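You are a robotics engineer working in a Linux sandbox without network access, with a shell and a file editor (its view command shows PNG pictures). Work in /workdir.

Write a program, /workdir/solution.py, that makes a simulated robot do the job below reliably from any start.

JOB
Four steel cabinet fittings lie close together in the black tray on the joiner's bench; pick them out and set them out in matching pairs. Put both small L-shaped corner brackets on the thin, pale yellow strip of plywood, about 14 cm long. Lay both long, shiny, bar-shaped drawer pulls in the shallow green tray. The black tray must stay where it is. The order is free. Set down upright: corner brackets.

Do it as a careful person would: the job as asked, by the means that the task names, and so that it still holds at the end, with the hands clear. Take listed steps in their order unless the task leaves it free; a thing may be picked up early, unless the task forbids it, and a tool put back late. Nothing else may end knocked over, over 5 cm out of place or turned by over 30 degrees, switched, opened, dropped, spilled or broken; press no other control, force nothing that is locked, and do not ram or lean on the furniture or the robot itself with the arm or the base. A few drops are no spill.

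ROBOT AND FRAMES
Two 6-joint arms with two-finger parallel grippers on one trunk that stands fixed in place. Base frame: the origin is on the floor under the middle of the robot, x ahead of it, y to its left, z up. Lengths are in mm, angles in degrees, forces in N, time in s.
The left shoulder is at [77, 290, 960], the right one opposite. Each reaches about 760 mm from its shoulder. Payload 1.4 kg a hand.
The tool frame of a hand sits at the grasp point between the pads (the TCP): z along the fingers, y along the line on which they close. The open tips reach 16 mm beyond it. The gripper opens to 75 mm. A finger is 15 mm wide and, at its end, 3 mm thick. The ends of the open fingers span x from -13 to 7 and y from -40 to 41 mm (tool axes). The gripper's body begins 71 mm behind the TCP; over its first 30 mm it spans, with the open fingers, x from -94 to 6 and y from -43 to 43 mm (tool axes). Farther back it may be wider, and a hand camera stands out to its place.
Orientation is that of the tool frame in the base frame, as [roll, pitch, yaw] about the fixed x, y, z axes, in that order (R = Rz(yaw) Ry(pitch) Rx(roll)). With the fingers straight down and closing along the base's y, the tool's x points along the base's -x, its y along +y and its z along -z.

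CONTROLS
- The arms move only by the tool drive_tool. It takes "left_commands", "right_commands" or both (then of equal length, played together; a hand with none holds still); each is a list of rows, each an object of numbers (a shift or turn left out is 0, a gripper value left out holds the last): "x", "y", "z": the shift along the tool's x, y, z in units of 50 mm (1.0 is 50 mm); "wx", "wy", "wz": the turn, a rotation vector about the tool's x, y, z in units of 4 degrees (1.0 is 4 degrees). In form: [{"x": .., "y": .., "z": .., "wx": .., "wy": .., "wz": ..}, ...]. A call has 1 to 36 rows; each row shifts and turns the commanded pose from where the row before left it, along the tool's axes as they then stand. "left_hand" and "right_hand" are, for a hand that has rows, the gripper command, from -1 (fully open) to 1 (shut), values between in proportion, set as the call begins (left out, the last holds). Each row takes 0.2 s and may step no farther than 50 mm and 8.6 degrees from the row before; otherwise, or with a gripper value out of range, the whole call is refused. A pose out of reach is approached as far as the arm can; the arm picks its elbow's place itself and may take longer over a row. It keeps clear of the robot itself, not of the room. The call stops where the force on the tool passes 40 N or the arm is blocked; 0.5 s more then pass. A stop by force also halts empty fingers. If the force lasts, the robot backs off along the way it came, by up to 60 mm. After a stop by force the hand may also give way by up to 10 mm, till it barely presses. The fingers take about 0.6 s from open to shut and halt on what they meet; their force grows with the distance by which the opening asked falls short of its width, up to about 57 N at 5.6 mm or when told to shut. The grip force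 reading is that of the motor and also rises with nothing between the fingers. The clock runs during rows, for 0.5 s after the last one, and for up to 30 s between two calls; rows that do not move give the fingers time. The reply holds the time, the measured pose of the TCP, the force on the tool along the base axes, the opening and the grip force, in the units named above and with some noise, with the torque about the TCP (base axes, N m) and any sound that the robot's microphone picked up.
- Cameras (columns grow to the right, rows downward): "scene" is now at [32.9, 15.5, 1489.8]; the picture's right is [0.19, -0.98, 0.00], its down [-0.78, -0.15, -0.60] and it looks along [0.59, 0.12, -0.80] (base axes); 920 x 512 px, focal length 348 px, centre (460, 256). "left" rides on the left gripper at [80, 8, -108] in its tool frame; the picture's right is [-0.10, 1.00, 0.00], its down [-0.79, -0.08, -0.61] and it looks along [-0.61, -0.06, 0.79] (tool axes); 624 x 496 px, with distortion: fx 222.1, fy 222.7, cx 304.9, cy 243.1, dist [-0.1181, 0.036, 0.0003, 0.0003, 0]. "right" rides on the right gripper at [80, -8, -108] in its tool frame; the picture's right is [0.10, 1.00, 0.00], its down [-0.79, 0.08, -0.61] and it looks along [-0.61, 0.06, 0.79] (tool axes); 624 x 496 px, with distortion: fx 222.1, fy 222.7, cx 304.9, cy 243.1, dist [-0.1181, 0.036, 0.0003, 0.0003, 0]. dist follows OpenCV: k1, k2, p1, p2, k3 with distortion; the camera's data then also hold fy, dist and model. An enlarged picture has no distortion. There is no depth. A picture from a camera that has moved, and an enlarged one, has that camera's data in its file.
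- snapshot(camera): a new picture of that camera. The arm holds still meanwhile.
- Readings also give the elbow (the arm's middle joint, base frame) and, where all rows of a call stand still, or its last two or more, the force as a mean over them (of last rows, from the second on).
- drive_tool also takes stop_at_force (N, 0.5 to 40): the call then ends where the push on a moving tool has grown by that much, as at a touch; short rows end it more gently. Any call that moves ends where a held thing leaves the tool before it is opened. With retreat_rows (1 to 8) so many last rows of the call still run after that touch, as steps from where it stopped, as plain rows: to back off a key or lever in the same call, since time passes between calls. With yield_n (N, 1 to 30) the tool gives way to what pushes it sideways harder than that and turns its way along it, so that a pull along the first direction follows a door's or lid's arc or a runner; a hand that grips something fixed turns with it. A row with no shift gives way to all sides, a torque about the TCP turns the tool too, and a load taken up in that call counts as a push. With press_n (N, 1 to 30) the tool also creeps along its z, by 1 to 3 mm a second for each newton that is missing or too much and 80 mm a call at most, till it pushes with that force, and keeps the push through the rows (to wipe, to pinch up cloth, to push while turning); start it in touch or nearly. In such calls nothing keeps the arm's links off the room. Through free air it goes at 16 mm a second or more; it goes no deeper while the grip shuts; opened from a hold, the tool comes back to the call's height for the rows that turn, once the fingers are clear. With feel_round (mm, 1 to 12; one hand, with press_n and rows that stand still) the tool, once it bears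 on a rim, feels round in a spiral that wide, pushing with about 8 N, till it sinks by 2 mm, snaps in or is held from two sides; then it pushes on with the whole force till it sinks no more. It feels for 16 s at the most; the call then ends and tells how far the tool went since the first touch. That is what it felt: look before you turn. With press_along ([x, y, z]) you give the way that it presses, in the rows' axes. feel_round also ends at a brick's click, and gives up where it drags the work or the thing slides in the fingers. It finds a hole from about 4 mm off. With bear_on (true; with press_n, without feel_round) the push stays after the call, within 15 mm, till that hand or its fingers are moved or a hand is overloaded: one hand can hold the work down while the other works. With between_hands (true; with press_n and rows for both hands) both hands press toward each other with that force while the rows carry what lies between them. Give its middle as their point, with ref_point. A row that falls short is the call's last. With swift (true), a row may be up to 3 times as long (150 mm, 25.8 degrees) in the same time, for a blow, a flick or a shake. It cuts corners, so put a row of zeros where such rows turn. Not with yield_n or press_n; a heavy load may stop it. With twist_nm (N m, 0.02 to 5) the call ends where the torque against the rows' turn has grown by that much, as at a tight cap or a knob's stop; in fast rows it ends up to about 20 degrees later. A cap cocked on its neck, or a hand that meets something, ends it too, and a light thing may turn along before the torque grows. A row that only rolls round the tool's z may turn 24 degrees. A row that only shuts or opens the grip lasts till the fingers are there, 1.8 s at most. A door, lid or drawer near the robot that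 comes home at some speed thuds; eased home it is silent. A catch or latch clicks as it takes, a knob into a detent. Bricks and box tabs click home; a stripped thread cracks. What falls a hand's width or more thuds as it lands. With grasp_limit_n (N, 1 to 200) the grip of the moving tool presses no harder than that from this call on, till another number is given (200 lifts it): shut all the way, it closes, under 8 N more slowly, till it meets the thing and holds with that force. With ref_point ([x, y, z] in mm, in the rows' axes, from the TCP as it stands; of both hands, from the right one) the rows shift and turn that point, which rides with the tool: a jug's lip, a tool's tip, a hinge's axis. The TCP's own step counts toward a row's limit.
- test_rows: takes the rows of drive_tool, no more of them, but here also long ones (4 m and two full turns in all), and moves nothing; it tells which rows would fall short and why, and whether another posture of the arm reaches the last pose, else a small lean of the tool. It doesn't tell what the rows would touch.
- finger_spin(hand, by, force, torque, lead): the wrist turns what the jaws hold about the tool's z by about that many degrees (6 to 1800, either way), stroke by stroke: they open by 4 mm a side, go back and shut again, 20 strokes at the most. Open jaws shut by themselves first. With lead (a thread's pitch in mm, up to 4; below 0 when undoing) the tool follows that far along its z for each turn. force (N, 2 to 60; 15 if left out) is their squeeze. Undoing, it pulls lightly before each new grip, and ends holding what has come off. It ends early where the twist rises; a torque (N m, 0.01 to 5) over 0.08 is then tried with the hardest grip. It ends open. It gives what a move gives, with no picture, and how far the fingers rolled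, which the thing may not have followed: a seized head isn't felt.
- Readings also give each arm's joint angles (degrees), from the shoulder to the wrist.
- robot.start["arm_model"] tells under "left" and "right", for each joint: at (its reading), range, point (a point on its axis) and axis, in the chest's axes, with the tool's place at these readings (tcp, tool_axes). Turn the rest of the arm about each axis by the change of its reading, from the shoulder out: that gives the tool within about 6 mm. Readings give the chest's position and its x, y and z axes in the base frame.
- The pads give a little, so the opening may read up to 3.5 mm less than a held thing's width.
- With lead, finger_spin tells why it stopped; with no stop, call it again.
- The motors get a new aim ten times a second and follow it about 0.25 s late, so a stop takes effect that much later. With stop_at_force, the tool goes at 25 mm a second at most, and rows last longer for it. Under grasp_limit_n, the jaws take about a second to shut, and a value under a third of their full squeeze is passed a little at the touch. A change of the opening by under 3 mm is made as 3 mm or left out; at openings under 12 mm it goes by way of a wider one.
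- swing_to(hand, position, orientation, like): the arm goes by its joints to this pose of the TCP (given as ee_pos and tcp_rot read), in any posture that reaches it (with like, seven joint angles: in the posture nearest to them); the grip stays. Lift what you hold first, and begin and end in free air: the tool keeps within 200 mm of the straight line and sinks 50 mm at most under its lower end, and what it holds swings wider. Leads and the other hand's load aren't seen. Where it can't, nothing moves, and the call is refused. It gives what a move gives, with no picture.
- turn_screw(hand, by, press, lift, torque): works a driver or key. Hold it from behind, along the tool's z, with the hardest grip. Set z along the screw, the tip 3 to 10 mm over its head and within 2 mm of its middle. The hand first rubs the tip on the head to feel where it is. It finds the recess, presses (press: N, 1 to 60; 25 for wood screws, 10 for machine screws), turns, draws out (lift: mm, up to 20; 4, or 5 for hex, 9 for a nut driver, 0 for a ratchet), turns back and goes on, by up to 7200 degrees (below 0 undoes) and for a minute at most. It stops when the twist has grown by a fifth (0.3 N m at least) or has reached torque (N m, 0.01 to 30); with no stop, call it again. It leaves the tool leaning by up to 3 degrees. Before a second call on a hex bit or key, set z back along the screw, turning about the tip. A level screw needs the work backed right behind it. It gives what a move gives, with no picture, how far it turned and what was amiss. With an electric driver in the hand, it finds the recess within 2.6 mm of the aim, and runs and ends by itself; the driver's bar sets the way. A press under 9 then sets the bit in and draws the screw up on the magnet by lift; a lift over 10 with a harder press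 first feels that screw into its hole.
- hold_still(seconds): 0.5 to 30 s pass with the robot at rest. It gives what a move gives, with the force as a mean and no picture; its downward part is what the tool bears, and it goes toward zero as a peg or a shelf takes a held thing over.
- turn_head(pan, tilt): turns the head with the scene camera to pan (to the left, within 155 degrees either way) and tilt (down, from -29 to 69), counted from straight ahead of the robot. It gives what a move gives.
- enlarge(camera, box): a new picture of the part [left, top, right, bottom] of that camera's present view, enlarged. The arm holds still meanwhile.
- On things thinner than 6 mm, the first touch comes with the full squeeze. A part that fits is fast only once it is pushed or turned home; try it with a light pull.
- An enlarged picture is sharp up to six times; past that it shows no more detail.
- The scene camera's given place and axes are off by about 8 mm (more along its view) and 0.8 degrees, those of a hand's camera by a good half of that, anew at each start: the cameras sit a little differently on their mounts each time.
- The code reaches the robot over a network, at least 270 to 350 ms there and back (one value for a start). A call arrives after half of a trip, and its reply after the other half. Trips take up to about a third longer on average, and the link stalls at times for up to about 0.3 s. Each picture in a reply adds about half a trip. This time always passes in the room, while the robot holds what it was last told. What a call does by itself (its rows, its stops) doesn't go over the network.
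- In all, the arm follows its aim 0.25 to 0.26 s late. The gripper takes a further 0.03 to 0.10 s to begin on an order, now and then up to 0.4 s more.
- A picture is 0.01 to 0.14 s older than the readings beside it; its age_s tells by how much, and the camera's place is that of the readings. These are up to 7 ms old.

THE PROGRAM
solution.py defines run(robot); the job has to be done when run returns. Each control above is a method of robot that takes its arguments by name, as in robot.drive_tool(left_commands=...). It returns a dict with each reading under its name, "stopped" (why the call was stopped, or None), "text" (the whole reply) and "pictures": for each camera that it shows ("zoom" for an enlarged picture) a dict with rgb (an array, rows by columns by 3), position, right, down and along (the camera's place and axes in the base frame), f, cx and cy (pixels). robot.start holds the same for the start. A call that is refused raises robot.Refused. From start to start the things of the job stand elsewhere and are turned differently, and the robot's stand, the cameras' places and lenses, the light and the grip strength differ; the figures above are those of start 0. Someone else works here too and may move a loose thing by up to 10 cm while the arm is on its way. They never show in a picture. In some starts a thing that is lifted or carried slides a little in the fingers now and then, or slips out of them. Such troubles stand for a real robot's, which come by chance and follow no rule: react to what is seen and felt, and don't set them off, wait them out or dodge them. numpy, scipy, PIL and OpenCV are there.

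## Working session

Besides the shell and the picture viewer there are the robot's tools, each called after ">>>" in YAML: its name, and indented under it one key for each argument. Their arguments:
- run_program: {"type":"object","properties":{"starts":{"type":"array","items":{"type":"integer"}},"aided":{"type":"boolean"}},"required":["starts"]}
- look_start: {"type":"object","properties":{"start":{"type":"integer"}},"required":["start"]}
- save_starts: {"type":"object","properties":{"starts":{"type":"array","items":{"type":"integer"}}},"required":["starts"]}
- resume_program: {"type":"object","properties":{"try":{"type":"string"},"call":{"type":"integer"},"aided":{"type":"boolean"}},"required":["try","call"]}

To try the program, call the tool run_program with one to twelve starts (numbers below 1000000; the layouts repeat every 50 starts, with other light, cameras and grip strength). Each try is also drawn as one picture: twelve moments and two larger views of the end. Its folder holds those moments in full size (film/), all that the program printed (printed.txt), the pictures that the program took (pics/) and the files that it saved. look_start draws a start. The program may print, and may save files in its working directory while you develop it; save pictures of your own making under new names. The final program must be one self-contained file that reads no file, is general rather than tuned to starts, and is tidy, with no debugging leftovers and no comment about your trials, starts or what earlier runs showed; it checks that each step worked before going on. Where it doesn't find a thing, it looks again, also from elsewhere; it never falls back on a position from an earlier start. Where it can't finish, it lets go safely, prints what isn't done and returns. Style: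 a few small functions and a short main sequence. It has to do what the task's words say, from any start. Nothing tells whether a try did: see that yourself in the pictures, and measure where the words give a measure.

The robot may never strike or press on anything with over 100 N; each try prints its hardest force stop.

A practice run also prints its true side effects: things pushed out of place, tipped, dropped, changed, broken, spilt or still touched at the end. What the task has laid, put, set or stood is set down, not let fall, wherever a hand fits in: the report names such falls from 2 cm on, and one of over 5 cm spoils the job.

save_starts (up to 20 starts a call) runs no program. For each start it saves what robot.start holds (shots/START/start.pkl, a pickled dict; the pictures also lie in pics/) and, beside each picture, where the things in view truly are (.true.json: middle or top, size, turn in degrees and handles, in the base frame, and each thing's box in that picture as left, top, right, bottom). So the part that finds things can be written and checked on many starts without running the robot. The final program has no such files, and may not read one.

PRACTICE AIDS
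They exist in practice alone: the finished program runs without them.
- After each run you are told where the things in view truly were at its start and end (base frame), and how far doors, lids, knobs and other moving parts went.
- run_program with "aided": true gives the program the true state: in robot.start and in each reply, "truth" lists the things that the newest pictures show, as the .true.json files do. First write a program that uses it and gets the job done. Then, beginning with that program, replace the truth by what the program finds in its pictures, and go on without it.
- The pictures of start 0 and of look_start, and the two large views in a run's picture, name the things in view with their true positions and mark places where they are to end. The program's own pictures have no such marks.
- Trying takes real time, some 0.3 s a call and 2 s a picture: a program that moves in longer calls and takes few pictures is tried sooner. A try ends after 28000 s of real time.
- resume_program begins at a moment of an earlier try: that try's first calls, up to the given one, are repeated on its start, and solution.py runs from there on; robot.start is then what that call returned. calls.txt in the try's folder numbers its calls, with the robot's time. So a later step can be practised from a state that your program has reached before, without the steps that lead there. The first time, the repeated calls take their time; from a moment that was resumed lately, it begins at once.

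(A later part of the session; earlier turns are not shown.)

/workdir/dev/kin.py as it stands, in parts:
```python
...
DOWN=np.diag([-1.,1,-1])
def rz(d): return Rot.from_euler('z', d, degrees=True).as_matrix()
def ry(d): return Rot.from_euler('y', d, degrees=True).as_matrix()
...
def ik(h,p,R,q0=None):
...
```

```bash
cd /workdir; cat > dev/reach.py <<'E'
import sys; sys.path.insert(0,'dev')
from kin import *
def ok(h,p,R,m=22):
    q,e=ik(h,np.array(p,float),R,[25,50,0,60,50,90,0])
    return e<0.5 and q[3]>m and abs(q[4])<85 and abs(q[6])<112 and 5<q[5]<175, q
# forward tilt: fingers toward +x : rotate about world y by -theta
print('brackets (right): min theta for phi')
for tx in (490,540,590):
  for ty in (-10,40,90):
    s=f'{tx} {ty}: '
    for dx in (-63,-3):
      for phi in (20,25,30,35):
        best=None
        for th in range(0,45,2):
            R=ry(-th)@rz(90)@ry(-phi)@DOWN
            if all(ok('right',[tx+dx,ty-33,z],R)[0] for z in (832,890)): best=th;break
        s+=f'{best} '
      s+=' | '
    print(s)
print('pulls (left): min theta')
for tx in (490,540,590):
  for ty in (-10,40,90):
    s=f'{tx} {ty}: '
    for dx,dy in ((-10,-11),(-5,23)):
        best=None
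        for th in range(0,60,2):
            R=ry(-th)@DOWN
            if all(ok('left',[tx+dx,ty+dy,z],R)[0] for z in (815,880)): best=th;break
        s+=f'{best} {ok("left",[tx+dx,ty+dy,815],R)[1]}'
    print(s)
E
python3 dev/reach.py
```

```text
brackets (right): min theta for phi
490 -10: 0 0 0 0  | 0 0 0 0  | 
490 40: 0 0 0 0  | 0 0 0 0  | 
490 90: 0 0 0 0  | 8 4 0 0  | 
540 -10: 0 0 0 0  | 6 4 0 0  | 
540 40: 0 0 0 0  | 12 8 6 2  | 
540 90: 6 2 0 0  | 20 16 12 8  | 
590 -10: 4 0 0 0  | 16 14 12 10  | 
590 40: 10 6 4 0  | 22 20 18 14  | 
590 90: 18 14 10 6  | 30 28 24 22  | 
pulls (left): min theta
490 -10: 18 [ 38.   61.5   0.   48.6  55.6 101.   36.6]12 [33.5 63.1  0.  45.1 61.7 96.6 32.9]
490 40: 10 [32.  60.8  0.  49.6 61.1 95.3 31.6]6 [27.7 61.6  0.  48.3 64.8 92.8 27.6]
490 90: 4 [26.  60.1  0.  51.4 64.9 91.8 26. ]2 [22.  59.6  0.  52.7 65.9 90.8 22. ]
540 -10: 28 [ 36.7  64.    0.   45.6  47.4 106.3  33.3]24 [ 32.7  62.8   0.   47.   49.7 102.7  30.4]
540 40: 20 [ 30.8  63.2   0.   45.5  53.9 100.1  29.3]18 [27.  61.1  0.  49.4 53.4 98.1 25.8]
540 90: 14 [25.1 62.5  0.  46.5 58.3 95.9 24.4]12 [21.2 61.9  0.  47.5 59.4 94.3 20.7]
590 -10: 38 [ 35.4  67.5   0.   42.1  37.9 110.9  29.2]34 [ 31.5  66.2   0.   43.3  40.6 107.   26.9]
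590 40: 32 [ 30.   63.6   0.   47.6  40.3 105.4  26.1]28 [ 26.   64.2   0.   45.4  44.8 101.9  23.3]
590 90: 26 [ 24.4  62.4   0.   48.3  45.3 100.4  22.2]24 [20.6 61.8  0.  49.1 46.5 98.2 18.9]
```

View /workdir/runs/005_start2/pics/012_right.png

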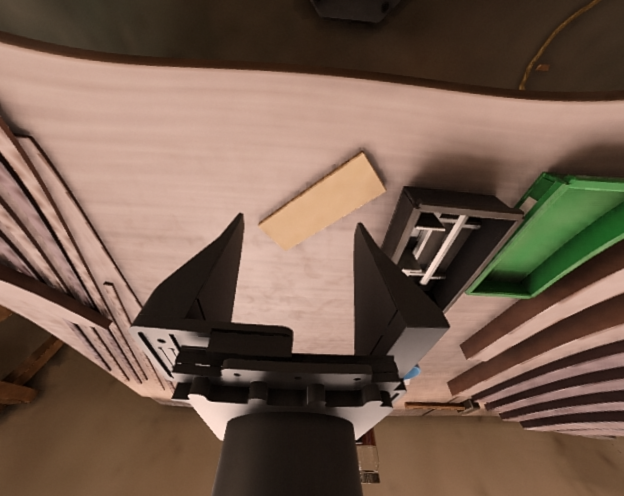

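```bash
cd /workdir; cat > dev/r2.py <<'E'
import sys; sys.path.insert(0,'dev')
from kin import *
p=np.array([420,-100,980.]); d=p-[33,0,1490]; d/=np.linalg.norm(d)
for name,ax in (('y',1),('x',0)):
  for s in (1,-1):
    for a in range(0,360,30):
        u=np.cross(d,[0,1,0]); u/=np.linalg.norm(u); v=np.cross(d,u)
        z=np.cos(np.radians(a))*u+np.sin(np.radians(a))*v
        if ax==1: y=s*d; x=np.cross(y,z)
        else: x=s*d; y=np.cross(z,x)
        R=np.c_[x,y,z]
        q,e=ik('right',p,R,[25,30,0,80,0,90,0])
        if e<.5 and q[3]>20 and abs(q[4])<85 and abs(q[6])<115 and 5<q[5]<175: print(name,s,a,z.round(2),q,Rot.from_matrix(R).as_euler('xyz',degrees=True).round(1))
E
python3 dev/r2.py
```

```text
y -1 270 [ 0.09  0.99 -0.12] [  5.4  19.9   0.  117.7 -14.   12.8  19.6] [  98.9   37.2 -180. ]
x 1 270 [ 0.09  0.99 -0.12] [  7.6   7.4   0.  133.1 -21.7  14.7 -65.6] [-101.5   51.9  -14.5]
x -1 270 [ 0.09  0.99 -0.12] [  4.5  27.3   0.  123.8 -25.2  12.1 107.2] [101.5 -51.9 165.5]
```

```bash
cd /workdir; cat > dev/base.py <<'E'
import numpy as np, pickle
from scipy.spatial.transform import Rotation as Rot

DOWN = np.diag([-1., 1., -1.])
LOG = []
def rz(d): return Rot.from_euler('z', d, degrees=True).as_matrix()
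def ry(d): return Rot.from_euler('y', d, degrees=True).as_matrix()
def eul(a): return Rot.from_euler('xyz', a, degrees=True).as_matrix()
def pose(r, h):
    return np.array(r[h+'_ee_pos'], float), eul(r[h+'_tcp_rot'])
def rows(p0, R0, p1, R1, step=40., turn=7., n=None):
    rv = Rot.from_matrix(R0.T @ R1).as_rotvec(degrees=True)
    n = n or int(max(1, np.ceil(np.linalg.norm(p1-p0)/step), np.ceil(np.linalg.norm(rv)/turn)))
    out = []
    for i in range(n):
        R = R0 @ Rot.from_rotvec(rv*i/n, degrees=True).as_matrix()
        d = R.T @ (p1-p0)/n/50
        out.append(dict(zip(('x','y','z','wx','wy','wz'), map(float, [*d, *(rv/n/4)]))))
    return out
class Bot:
    def __init__(s, robot):
        s.robot = robot; s.r = robot.start
        s.cmd = {h: pose(s.r, h) for h in ('left', 'right')}
    def log(s, tag, r):
        LOG.append((tag, r)); return r
    def go(s, h, p, R, tail=1, step=40., **kw):
        p = np.array(p, float)
        r = s.r = s.robot.drive_tool(**{h+'_commands': rows(*s.cmd[h], p, R, step)+[{}]*tail}, **kw)
        s.cmd[h] = (p, R)
        s.log('go', r)
        q, Q = pose(r, h)
        print(h, p.round(1), 'err', (q-p).round(1), Rot.from_matrix(Q@R.T).as_rotvec(degrees=True).round(1), 'F', r[h+'_contact_force'], r[h+'_joint angles'], r[h+'_grip_width'], r['time'], r['stopped'], [l for l in r['text'].split('\n') if 'reach' in l])
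        return r
    def snap(s, cam):
        return s.log('snap '+cam, s.robot.snapshot(camera=cam))
    def zoom(s, cam, box):
        return s.log('zoom '+cam, s.robot.enlarge(camera=cam, box=[int(b) for b in box]))
    def done(s):
        pickle.dump(LOG, open('log.pkl', 'wb'))
def proj(P, c):
    d = np.array(c)-P['position']
    return P['cx']+P['f']*(d@P['right'])/(d@P['along']), P['cy']+P['f']*(d@P['down'])/(d@P['along'])
def truth(r, name):
    return [t for t in r['truth'] if t['name'] == name and 'centre' in t]
E
cat dev/base.py > solution.py; cat >> solution.py <<'E'
def run(robot):
    b = Bot(robot)
    c = np.array(truth(robot.start, 'screw tray')[0]['centre'])
    b.go('left', [300, 400, 1000], DOWN)
    robot.turn_head(pan=-12, tilt=54)
    b.go('right', [350, -150, 980], DOWN)
    R = eul([98.9, 37.2, -180])
    b.go('right', [420, -100, 980], R)
    P = b.snap('scene')['pictures']['scene']
    u, v = proj(P, [410, -170, 985])
    b.zoom('scene', [u-120, v-70, u+120, v+70])
    b.go('right', [420, -100, 980], eul([-101.5, 51.9, -14.5]))
    b.zoom('scene', [u-120, v-70, u+120, v+70])
    b.go('right', [420, -100, 980], eul([-101.5, 51.9, -14.5]), tail=5, right_hand=0.4)
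    b.zoom('scene', [u-120, v-70, u+120, v+70])
    b.go('right', [420, -100, 980], rz(90)@ry(-30)@DOWN)
    for dx, th in ((-63, 0), (-3, 8)):
        R = ry(-th)@rz(90)@ry(-30)@DOWN
        for z in (920, 875):
            b.go('right', [c[0]+dx, c[1]-33, z], R)
            b.snap('right')
        b.zoom('right', [200, 100, 420, 320])
    p = np.array([c[0]-3, c[1]-33, 875.])
    for d in ([0,0,2],)*5+([0,0,-2],)*8+([2,0,0],)*4+([-2,0,0],)*6+([0,2,0],)*4+([0,-2,0],)*6:
        p = p+d
        b.go('right', p, R, tail=0)
    b.go('right', [350, -300, 950], DOWN)
    R = ry(-25)@DOWN
    for z in (930, 880):
        b.go('left', [c[0]-5, c[1]+23, z], R, left_hand=0.3)
        b.snap('left')
    b.zoom('left', [200, 100, 420, 320])
    b.snap('scene')
    b.done()
E
```

```text
(no output)
```

>>> run_program:
  starts: [2]
  aided: true

```text
start 2: the program ran to its end; ended at 80 s after 61 calls; force stops 0; side effects: none; picture: runs/006_start2/film.png
truly, at the start (base frame, mm): corner bracket middle [496.0, 7.0, 824.0], turned 0.0 degrees; plywood shim middle [488.0, -102.0, 804.0], turned -48.0 degrees; corner bracket middle [556.0, 7.0, 824.0], turned 0.0 degrees; steel drawer pull middle [530.0, 40.0, 809.0], turned 0.0 degrees; kit tray top [510.0, 182.0, 804.0], turned -2.0 degrees; steel drawer pull middle [535.0, 74.0, 809.0], turned 0.0 degrees; kit tray middle [510.0, 182.0, 815.0], turned -2.0 degrees; screw tray middle [540.0, 40.0, 822.0], turned 0.0 degrees; ash caul middle [610.0, 300.0, 817.0], turned -5.0 degrees
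truly, at the end (base frame, mm): corner bracket middle [496.0, 7.0, 824.0], turned 0.0 degrees; plywood shim middle [488.0, -102.0, 804.0], turned -48.0 degrees; corner bracket middle [556.0, 7.0, 824.0], turned 0.0 degrees; steel drawer pull middle [530.0, 40.0, 809.0], turned 0.0 degrees; kit tray top [510.0, 182.0, 804.0], turned -2.0 degrees; steel drawer pull middle [535.0, 74.0, 809.0], turned 0.0 degrees; screw tray middle [540.0, 40.0, 822.0], turned 0.0 degrees; kit tray middle [510.0, 182.0, 815.0], turned -2.0 degrees; ash caul middle [610.0, 300.0, 817.0], turned -5.0 degrees; glue cup middle [850.0, 110.0, 825.0], turned 0.0 degrees; bed slat middle [705.0, 420.0, 820.0], turned -4.0 degrees; mitred rail middle [654.0, -563.0, 822.0], turned 33.0 degrees; bed slat middle [694.0, 470.0, 848.0], turned -4.0 degrees
err [-1.8  1.4 -4.3] [-0.   0.7  0.3] F [3.8, 2.2, 0.7] [29.9, 60.1, 0.0, 42.1, 56.0, 67.7, -58.0] 22.9 52.9 None []
right [539.   7. 869.] err [-3.2  0.8 -9.5] [-0.3  1.1  0.4] F [-2.8, -2.4, -1.7] [30.0, 59.6, 0.0, 44.2, 54.9, 67.7, -58.0] 22.9 54.3 None []
right [537.   7. 869.] err [-1.9  0.2 -8.4] [-0.2  1.   0.4] F [6.8, 4.1, 0.0] [30.0, 58.9, 0.0, 45.3, 54.4, 67.7, -58.0] 22.9 55.5 None []
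right [535.   7. 869.] err [-1.9  0.1 -8. ] [-0.2  1.   0.5] F [10.4, 5.2, 0.8] [30.1, 58.2, 0.0, 46.6, 53.8, 67.7, -57.9] 22.9 56.6 None []
right [533.   7. 869.] err [-1.9 -0.8 -8.3] [-0.2  1.   0.5] F [7.0, 3.1, -0.3] [30.1, 57.4, 0.0, 48.1, 53.0, 67.7, -57.9] 22.9 57.7 None []
right [533.   9. 869.] err [-2.  -2.3 -8.4] [-0.2  1.   0.4] F [4.3, 1.0, -1.0] [30.2, 57.4, 0.0, 48.1, 53.0, 67.7, -57.9] 22.9 58.8 None []
right [533.  11. 869.] err [-2.1 -1.9 -7.2] [-0.1  0.8  0.5] F [-3.6, -2.2, -2.0] [30.4, 57.5, 0.0, 47.7, 53.1, 67.8, -57.7] 22.9 59.9 None []
right [533.  13. 869.] err [-1.  -1.9 -3.8] [0.1 0.4 0.4] F [4.2, 0.9, -1.1] [30.5, 57.5, 0.0, 47.1, 53.1, 67.9, -57.5] 22.9 61.0 None []
right [533.  15. 869.] err [ 0.2 -1.4 -0.2] [ 0.3 -0.   0.5] F [-5.3, -4.3, -1.2] [30.7, 57.6, 0.0, 46.2, 53.4, 67.9, -57.4] 22.9 62.1 None []
right [533.  13. 869.] err [ 0.5  0.1 -0.3] [ 0.4 -0.   0.5] F [3.0, 2.0, 2.1] [30.6, 57.6, 0.0, 46.3, 53.3, 67.9, -57.4] 22.9 63.2 None []
right [533.  11. 869.] err [-0.1  1.  -1.7] [0.2 0.1 0.4] F [4.7, 1.5, 0.7] [30.6, 57.5, 0.0, 46.7, 53.2, 67.9, -57.4] 22.9 64.3 None []
right [533.   9. 869.] err [-2.   0.6 -6.3] [-0.   0.7  0.3] F [1.0, 1.0, 0.7] [30.4, 57.4, 0.0, 47.7, 53.0, 67.9, -57.5] 22.9 65.5 None []
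right [533.   7. 869.] err [-2.9  0.8 -8. ] [-0.3  1.   0.2] F [8.9, 5.2, 1.4] [30.4, 57.3, 0.0, 48.3, 52.8, 67.9, -57.5] 22.9 66.7 None []
right [533.   5. 869.] err [-2.9  1.5 -8.4] [-0.3  1.   0.2] F [6.3, 3.5, -0.1] [30.2, 57.2, 0.0, 48.5, 52.8, 67.9, -57.6] 22.9 67.8 None []
right [533.   3. 869.] err [-3.5  2.3 -8.3] [-0.4  1.   0.1] F [6.6, 4.8, -0.2] [30.2, 56.7, 0.0, 49.3, 52.6, 67.9, -57.7] 22.9 69.0 None []
right [ 350. -300.  950.] err [ 1.8  2.5 -2.3] [0.3 0.1 0.6] F [3.5, 0.4, 1.1] [0.4, 14.4, 0.0, 95.7, 70.0, 89.7, -0.3] 22.9 73.0 None []
left [535.  63. 930.] err [0.5 0.3 4.4] [-0.5 -0.1 -0.6] F [-10.5, 6.6, -3.5] [27.8, 51.4, 0.0, 41.6, 64.2, 100.7, 25.2] 25.9 76.3 None []
left [535.  63. 880.] err [0.8 0.  2.8] [-0.3  0.1 -0.4] F [3.9, -2.1, 2.4] [27.9, 50.6, 0.0, 54.8, 52.2, 101.0, 25.4] 25.9 78.4 None []
```

```bash
cd /workdir; head -32 runs/006_start2/printed.txt | cut -c1-170; ls runs/006_start2/pics | grep png; python3 - <<'E'
from PIL import Image
import glob
fs=sorted(glob.glob('runs/006_start2/pics/*zoom.png'))[:3]
W=Image.new('RGB',(1840,1024))
for k,f in enumerate(fs): W.paste(Image.open(f),((k%2)*920,(k//2)*512))
W.paste(Image.open(sorted(glob.glob('runs/006_start2/pics/*scene.png'))[-1]),(920,512))
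W.save('dev/m.png')
E
```

```text
left [ 300.  400. 1000.] err [-2.3  0.2  0.2] [ 0.2  0.2 -0. ] F [-2.6, -2.2, -1.7] [-19.4, 6.1, 0.0, 93.6, 80.5, 90.3, -19.3] 75.0 2.4 None []
right [ 350. -150.  980.] err [-2.9 -2.3  1.6] [-0.4 -0.2 -0.2] F [-3.9, -1.5, -2.3] [24.2, 20.1, 0.0, 80.5, 79.4, 90.4, 24.4] 75.0 5.8 None []
right [ 420. -100.  980.] err [0.1 0.8 2. ] [-0.3 -0.4 -0.2] F [-3.2, 2.0, -0.4] [5.5, 19.4, 0.0, 117.5, -13.2, 13.4, 19.1] 75.0 9.6 None []
right [ 420. -100.  980.] err [ 2.3 -0.4 -0.5] [-0.   0.4 -0.2] F [2.6, 0.0, -0.6] [7.5, 7.8, 0.0, 132.7, -21.7, 14.9, -65.1] 75.0 14.6 None []
right [ 420. -100.  980.] err [ 1.2 -0.8 -2.1] [-0.2  0.5 -0.1] F [0.0, -0.5, -1.8] [7.5, 7.8, 0.0, 132.7, -20.7, 14.8, -66.1] 22.9 17.6 None []
right [ 420. -100.  980.] err [-0.8 -1.2  1.8] [ 0.4 -0.3 -0. ] F [-5.0, -2.2, -3.1] [23.1, 22.3, 0.0, 77.9, 66.4, 62.4, -63.7] 22.9 21.2 None []
right [477.   7. 920.] err [-0.9 -1.5  2.9] [ 0.5 -0.3 -0. ] F [-6.0, -4.8, -2.2] [32.0, 47.8, 0.0, 50.9, 63.7, 64.7, -54.2] 22.9 23.1 None []
right [477.   7. 875.] err [ 0.2 -0.2  6.8] [ 0.6 -0.5 -0. ] F [3.4, 0.6, 1.5] [32.0, 48.0, 0.0, 60.0, 54.1, 64.7, -54.1] 22.9 25.2 None []
right [537.   7. 920.] err [-0.9  4.1  9.6] [ 1.  -0.8  0.2] F [1.2, 0.9, 2.6] [30.2, 61.0, 0.0, 26.0, 69.3, 67.6, -57.6] 22.9 27.9 None []
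right [537.   7. 875.] err [ -6.9   0.4 -13.3] [-0.5  1.8  0.2] F [5.1, 2.8, -1.7] [30.2, 58.6, 0.0, 45.4, 55.3, 67.6, -57.6] 22.9 30.0 None []
right [537.   7. 877.] err [ -4.5   2.1 -11.9] [-0.2  1.3  0.3] F [2.3, 1.0, -1.7] [30.3, 58.7, 0.0, 44.7, 55.4, 67.7, -57.6] 22.9 32.4 None []
right [537.   7. 879.] err [ -3.2   2.4 -10.1] [-0.1  1.1  0.3] F [-6.0, -2.5, -3.7] [30.2, 58.8, 0.0, 43.8, 55.9, 67.6, -57.6] 22.9 33.5 None []
right [537.   7. 881.] err [-3.1  2.4 -9.6] [-0.1  1.1  0.3] F [-1.3, -0.5, -1.1] [30.2, 58.8, 0.0, 43.1, 56.5, 67.6, -57.6] 22.9 34.7 None []
right [537.   7. 883.] err [-2.7  2.4 -8.6] [0.1 0.9 0.2] F [-1.8, 0.0, -2.4] [30.2, 58.8, 0.0, 42.4, 57.1, 67.6, -57.6] 22.9 35.8 None []
right [537.   7. 885.] err [-3.1  2.4 -9. ] [0.  1.  0.3] F [-1.8, 0.0, -1.3] [30.2, 58.8, 0.0, 42.0, 57.5, 67.6, -57.6] 22.9 37.0 None []
right [537.   7. 883.] err [-2.9  2.3 -7. ] [0.  1.  0.3] F [-1.5, -0.3, -1.9] [30.2, 58.9, 0.0, 42.0, 57.5, 67.6, -57.6] 22.9 38.2 None []
right [537.   7. 881.] err [-2.2  2.6 -4.9] [0.1 0.8 0.3] F [6.1, 3.4, 2.2] [30.2, 58.7, 0.0, 42.2, 57.1, 67.7, -57.6] 22.9 39.3 None []
right [537.   7. 879.] err [-3.5  2.3 -6.4] [-0.1  1.   0.3] F [12.9, 6.7, 1.5] [30.2, 58.6, 0.0, 43.2, 56.5, 67.7, -57.6] 22.9 40.6 None []
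right [537.   7. 877.] err [-3.1  1.8 -5.8] [-0.1  1.   0.3] F [6.0, 4.2, 1.4] [30.2, 58.7, 0.0, 43.4, 56.3, 67.7, -57.7] 22.9 41.7 None []
right [537.   7. 875.] err [-3.   1.8 -4.7] [-0.1  1.   0.3] F [5.0, 3.9, 0.8] [30.2, 58.6, 0.0, 43.7, 56.0, 67.7, -57.7] 22.9 42.8 None []
right [537.   7. 873.] err [-3.4  1.6 -6.6] [-0.1  1.1  0.3] F [6.7, 3.1, 0.3] [30.2, 58.5, 0.0, 44.7, 55.2, 67.7, -57.6] 22.9 43.9 None []
right [537.   7. 871.] err [-3.2  1.7 -4.7] [-0.1  1.   0.3] F [2.6, 2.3, 0.2] [30.2, 58.5, 0.0, 44.7, 55.1, 67.7, -57.6] 22.9 45.0 None []
right [537.   7. 869.] err [-2.6  1.8 -4.3] [0.1 0.8 0.3] F [8.8, 4.7, 2.0] [30.2, 58.5, 0.0, 45.3, 54.5, 67.7, -57.7] 22.9 46.1 None []
right [539.   7. 869.] err [-3.8  2.2 -3.1] [0.1 0.7 0.3] F [-5.1, -2.3, -1.6] [30.1, 58.6, 0.0, 44.8, 54.7, 67.7, -57.7] 22.9 47.2 None []
right [541.   7. 869.] err [-1.4  3.9  4.8] [ 0.6 -0.3  0.2] F [-7.6, -2.5, -0.5] [30.1, 58.8, 0.0, 42.8, 55.4, 67.7, -57.8] 22.9 48.4 None []
right [543.   7. 869.] err [-1.7  3.6  5. ] [ 0.5 -0.3  0.2] F [-13.9, -7.5, -2.0] [30.0, 59.4, 0.0, 41.7, 55.9, 67.7, -57.9] 22.9 49.5 None []
right [545.   7. 869.] err [-1.2  3.5  4.7] [ 0.5 -0.3  0.2] F [-11.6, -5.3, -1.5] [29.8, 60.4, 0.0, 39.8, 56.8, 67.7, -58.0] 22.9 50.6 None []
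right [543.   7. 869.] err [-0.3  3.3  3.5] [ 0.5 -0.2  0.3] F [2.6, 2.4, 0.3] [29.9, 60.3, 0.0, 40.3, 56.6, 67.7, -58.0] 22.9 51.7 None []
right [541.   7. 869.] err [-1.8  1.4 -4.3] [-0.   0.7  0.3] F [3.8, 2.2, 0.7] [29.9, 60.1, 0.0, 42.1, 56.0, 67.7, -58.0] 22.9 52.9 None []
right [539.   7. 869.] err [-3.2  0.8 -9.5] [-0.3  1.1  0.4] F [-2.8, -2.4, -1.7] [30.0, 59.6, 0.0, 44.2, 54.9, 67.7, -58.0] 22.9 54.3 None []
right [537.   7. 869.] err [-1.9  0.2 -8.4] [-0.2  1.   0.4] F [6.8, 4.1, 0.0] [30.0, 58.9, 0.0, 45.3, 54.4, 67.7, -58.0] 22.9 55.5 None []
right [535.   7. 869.] err [-1.9  0.1 -8. ] [-0.2  1.   0.5] F [10.4, 5.2, 0.8] [30.1, 58.2, 0.0, 46.6, 53.8, 67.7, -57.9] 22.9 56.6 None []
000_left.png
000_right.png
000_scene.png
006_scene.png
007_zoom.png
009_zoom.png
012_zoom.png
016_right.png
018_right.png
019_zoom.png
021_right.png
024_right.png
025_zoom.png
069_left.png
072_left.png
073_zoom.png
074_scene.png
```

View /workdir/dev/m.png

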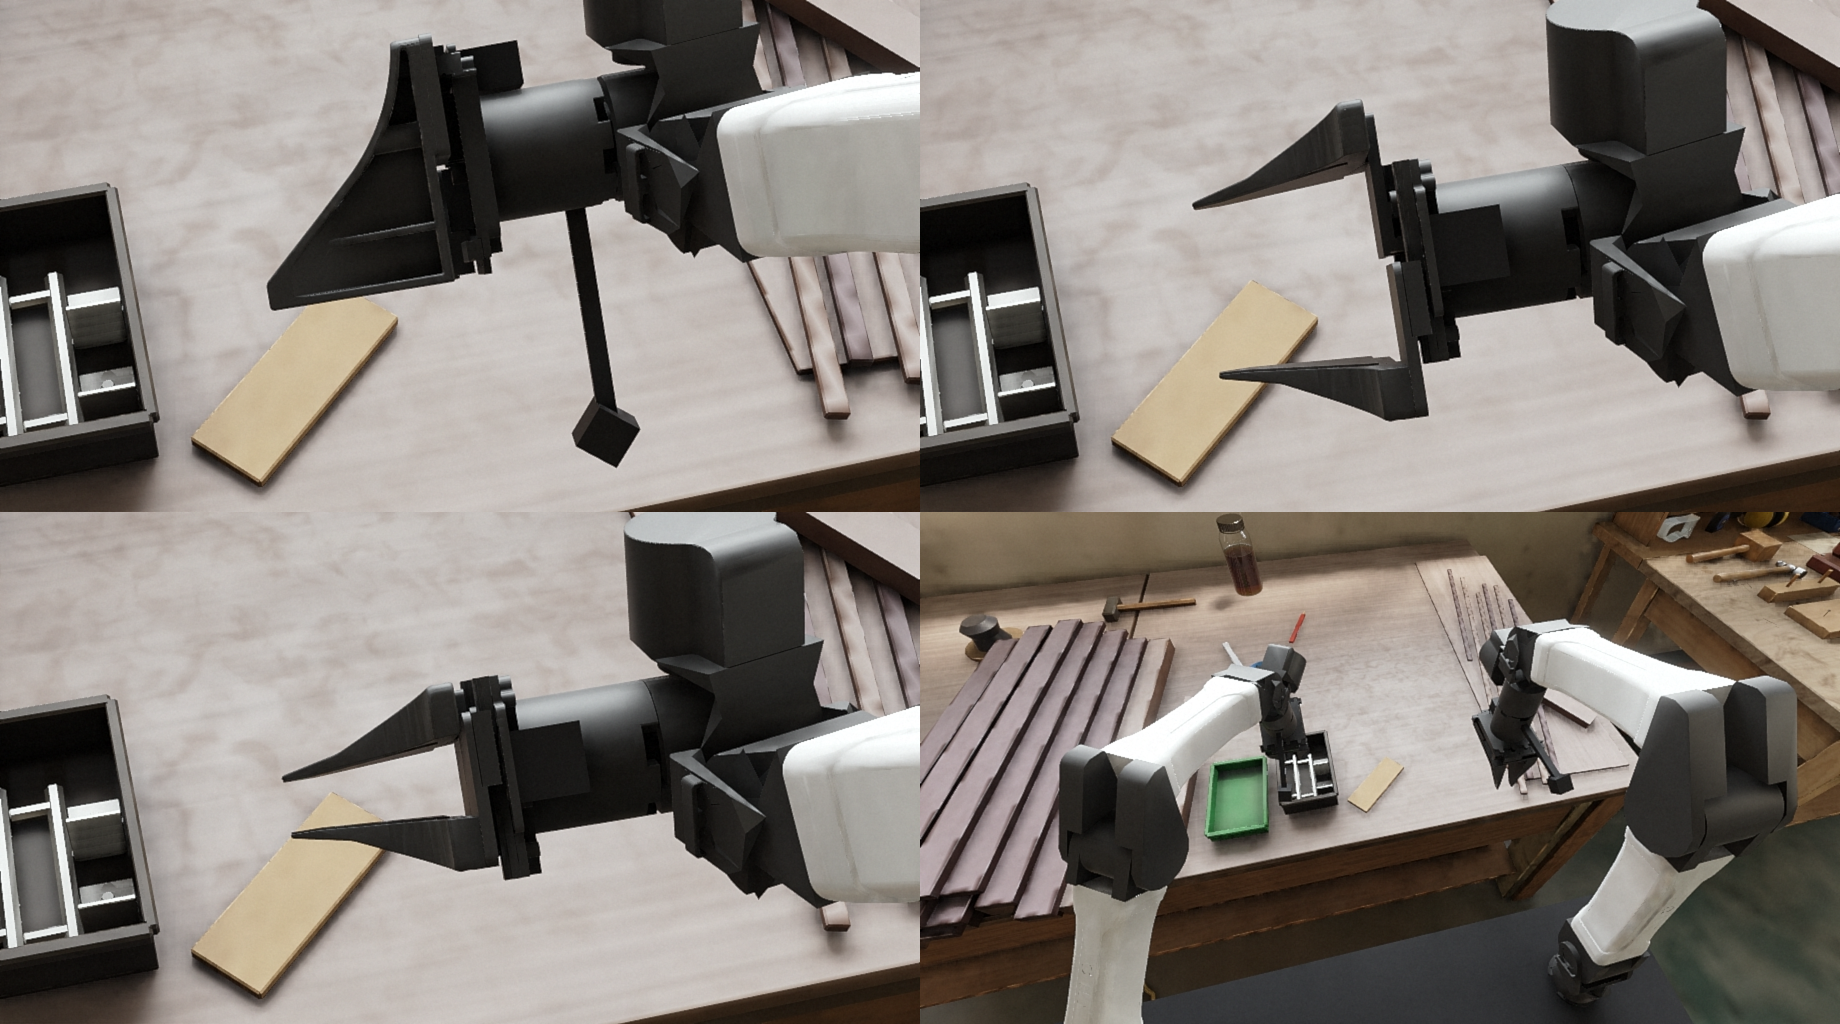

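```bash
cd /workdir; python3 - <<'E'
from PIL import Image
d='runs/006_start2/pics/'
fs=['016_right','018_right','019_zoom','069_left','072_left','073_zoom']
W=Image.new('RGB',(1872,992))
for k,f in enumerate(fs):
    im=Image.open(d+f+'.png'); print(im.size); W.paste(im,((k%3)*624,(k//3)*496))
W.save('dev/m.png')
E
cat runs/006_start2/pics/019_zoom.json runs/006_start2/pics/018_right.json
```

```text
(624, 496)
(624, 496)
(624, 497)
(624, 496)
(624, 496)
(624, 497)
{"position": [483.8, -117.2, 934.1], "right": [-0.9947, -0.0826, -0.06], "down": [-0.0863, 0.3661, 0.9265], "along": [-0.0545, 0.927, -0.3713], "f": 471.8, "cx": 299.9, "cy": 326.5, "age_s": 0.044}{"position": [483.8, -117.2, 934.1], "right": [-0.9947, -0.0825, -0.0601], "down": [-0.0864, 0.366, 0.9266], "along": [-0.0545, 0.927, -0.3713], "f": 222.1, "cx": 304.9, "cy": 243.1, "fy": 222.7, "dist": [-0.1181, 0.036, 0.0003, 0.0003, 0], "model": "radial", "age_s": 0.021}
```

View /workdir/dev/m.png

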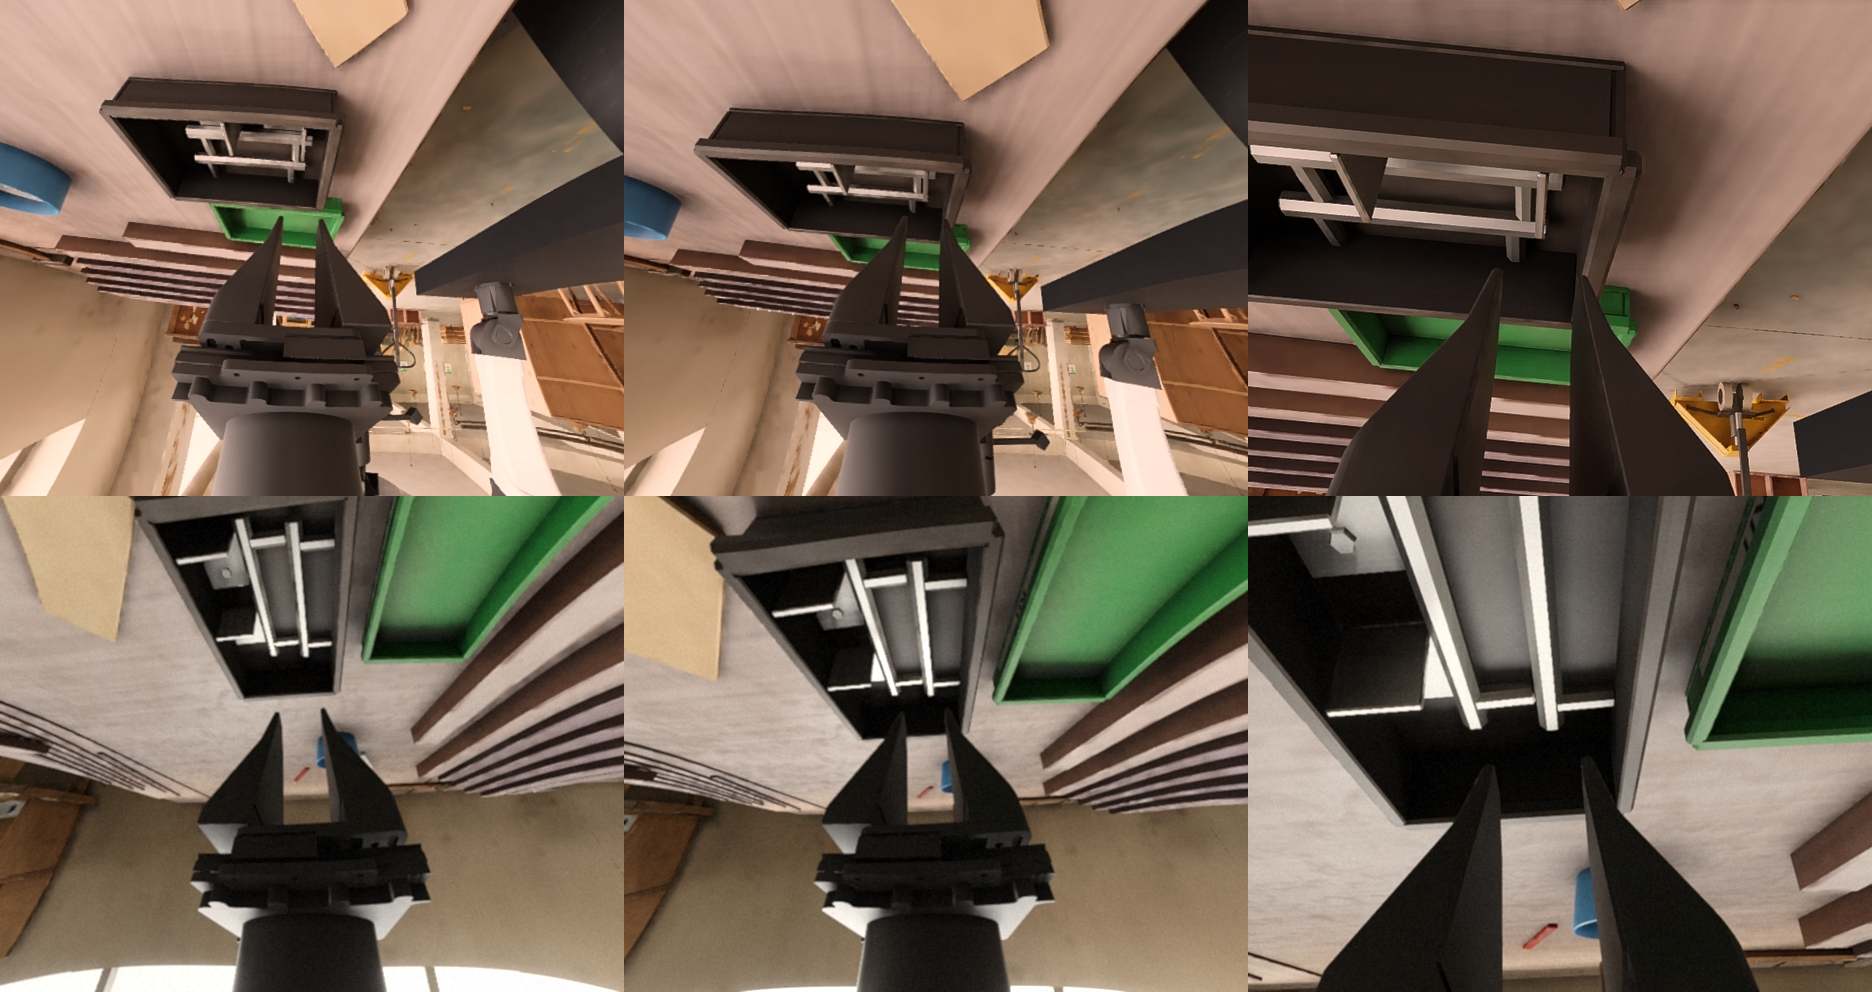

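```bash
cd /workdir; python3 - <<'E'
from PIL import Image
import numpy as np
d='runs/006_start2/pics/'
def g(f,box,s,gam=0.6):
    im=Image.open(f).convert('RGB').crop(box); im=im.resize((im.width*s,im.height*s),Image.BICUBIC)
    return Image.fromarray((255*(np.array(im)/255.)**gam).astype('uint8'))
W=Image.new('RGB',(1860,900))
W.paste(g(d+'019_zoom.png',(130,20,440,320),3),(0,0))
W.paste(g(d+'025_zoom.png',(130,20,440,320),3),(930,0))
W.save('dev/m.png')
E
```

```text
(no output)
```

View /workdir/dev/m.png

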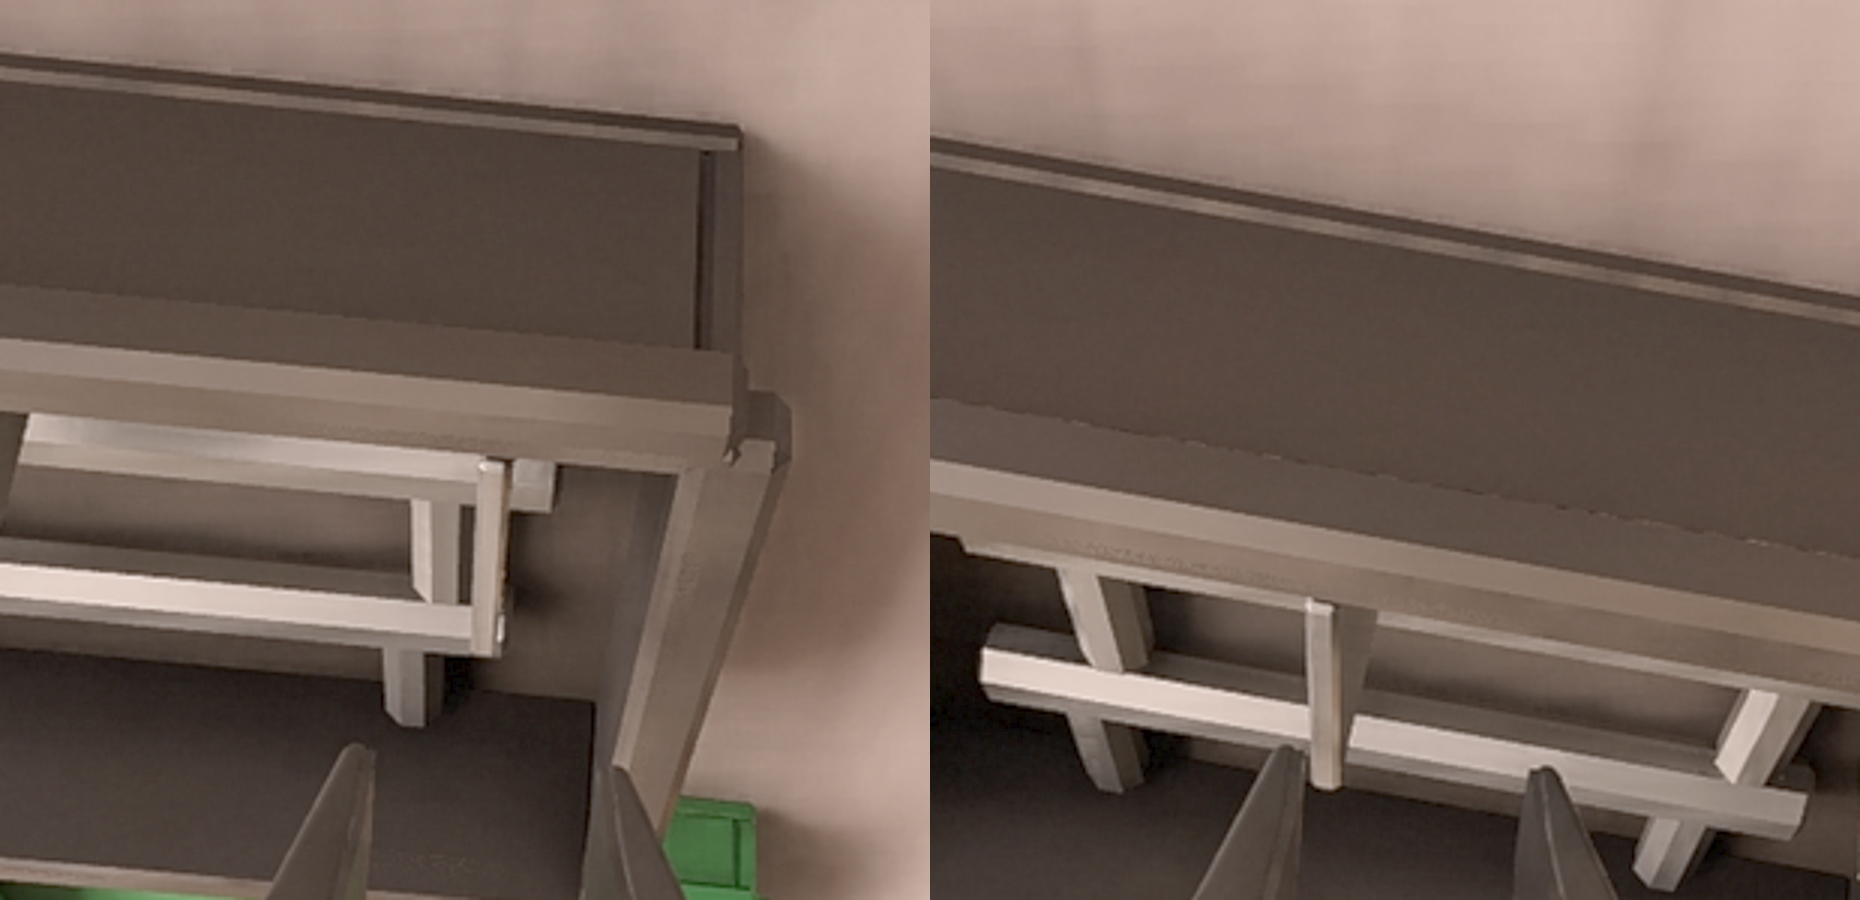

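```bash
cd /workdir; cat dev/base.py > solution.py; cat >> solution.py <<'E'
def run(robot):
    b = Bot(robot)
    b.log('start', robot.start)
    c = np.array(truth(robot.start, 'screw tray')[0]['centre'])
    b.go('left', [300, 400, 1000], DOWN)
    b.go('right', [300, -400, 1000], DOWN)
    robot.turn_head(pan=0, tilt=54)
    r = b.snap('scene'); P = r['pictures']['scene']
    sh = truth(r, 'plywood shim')[0]; s = np.array(sh['centre']); g = np.array(truth(r, 'kit tray')[0]['centre'])
    u, v = proj(P, c)
    b.zoom('scene', [u-80, v-45, u+80, v+45])
    u, v = proj(P, c+[-20, -20, 0])
    b.zoom('scene', [u-170, v-95, u+170, v+95])
    b.go('right', [360, -220, 930], ry(-10)@DOWN)
    b.zoom('right', [210, 160, 400, 310])
    th = 8 if c[0] < 520 else 16 if c[0] < 570 else 26
    for dx, t in ((-63, th-10), (-3, th)):
        R = ry(-max(t, 0))@rz(90)@ry(-28)@DOWN
        for z in (915, 880):
            b.go('right', [c[0]+dx, c[1]-33, z], R, right_hand=0.2)
            b.snap('right')
    az = np.degrees(np.arctan2(s[1]+300, s[0]-60))
    R = rz(az)@ry(-28)@DOWN
    b.go('right', [c[0]-63, c[1]-60, 920], rz(90)@ry(-28)@DOWN)
    for z in (920, 870):
        b.go('right', [s[0], s[1], z], R)
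        b.snap('right')
    b.go('right', [400, -200, 950], DOWN)
    b.go('right', [300, -380, 980], DOWN)
    th = 22 if c[0] < 520 else 30 if c[0] < 570 else 38
    R = ry(-th)@DOWN
    b.go('left', [c[0]-5, c[1]+23, 950], R)
    b.zoom('left', [210, 160, 400, 310])
    for z in (915, 880):
        b.go('left', [c[0]-5, c[1]+23, z], R, left_hand=0.3)
        b.snap('left')
    b.go('left', [g[0], g[1], 885], R)
    b.snap('left')
    b.done()
E
```

```text
(no output)
```

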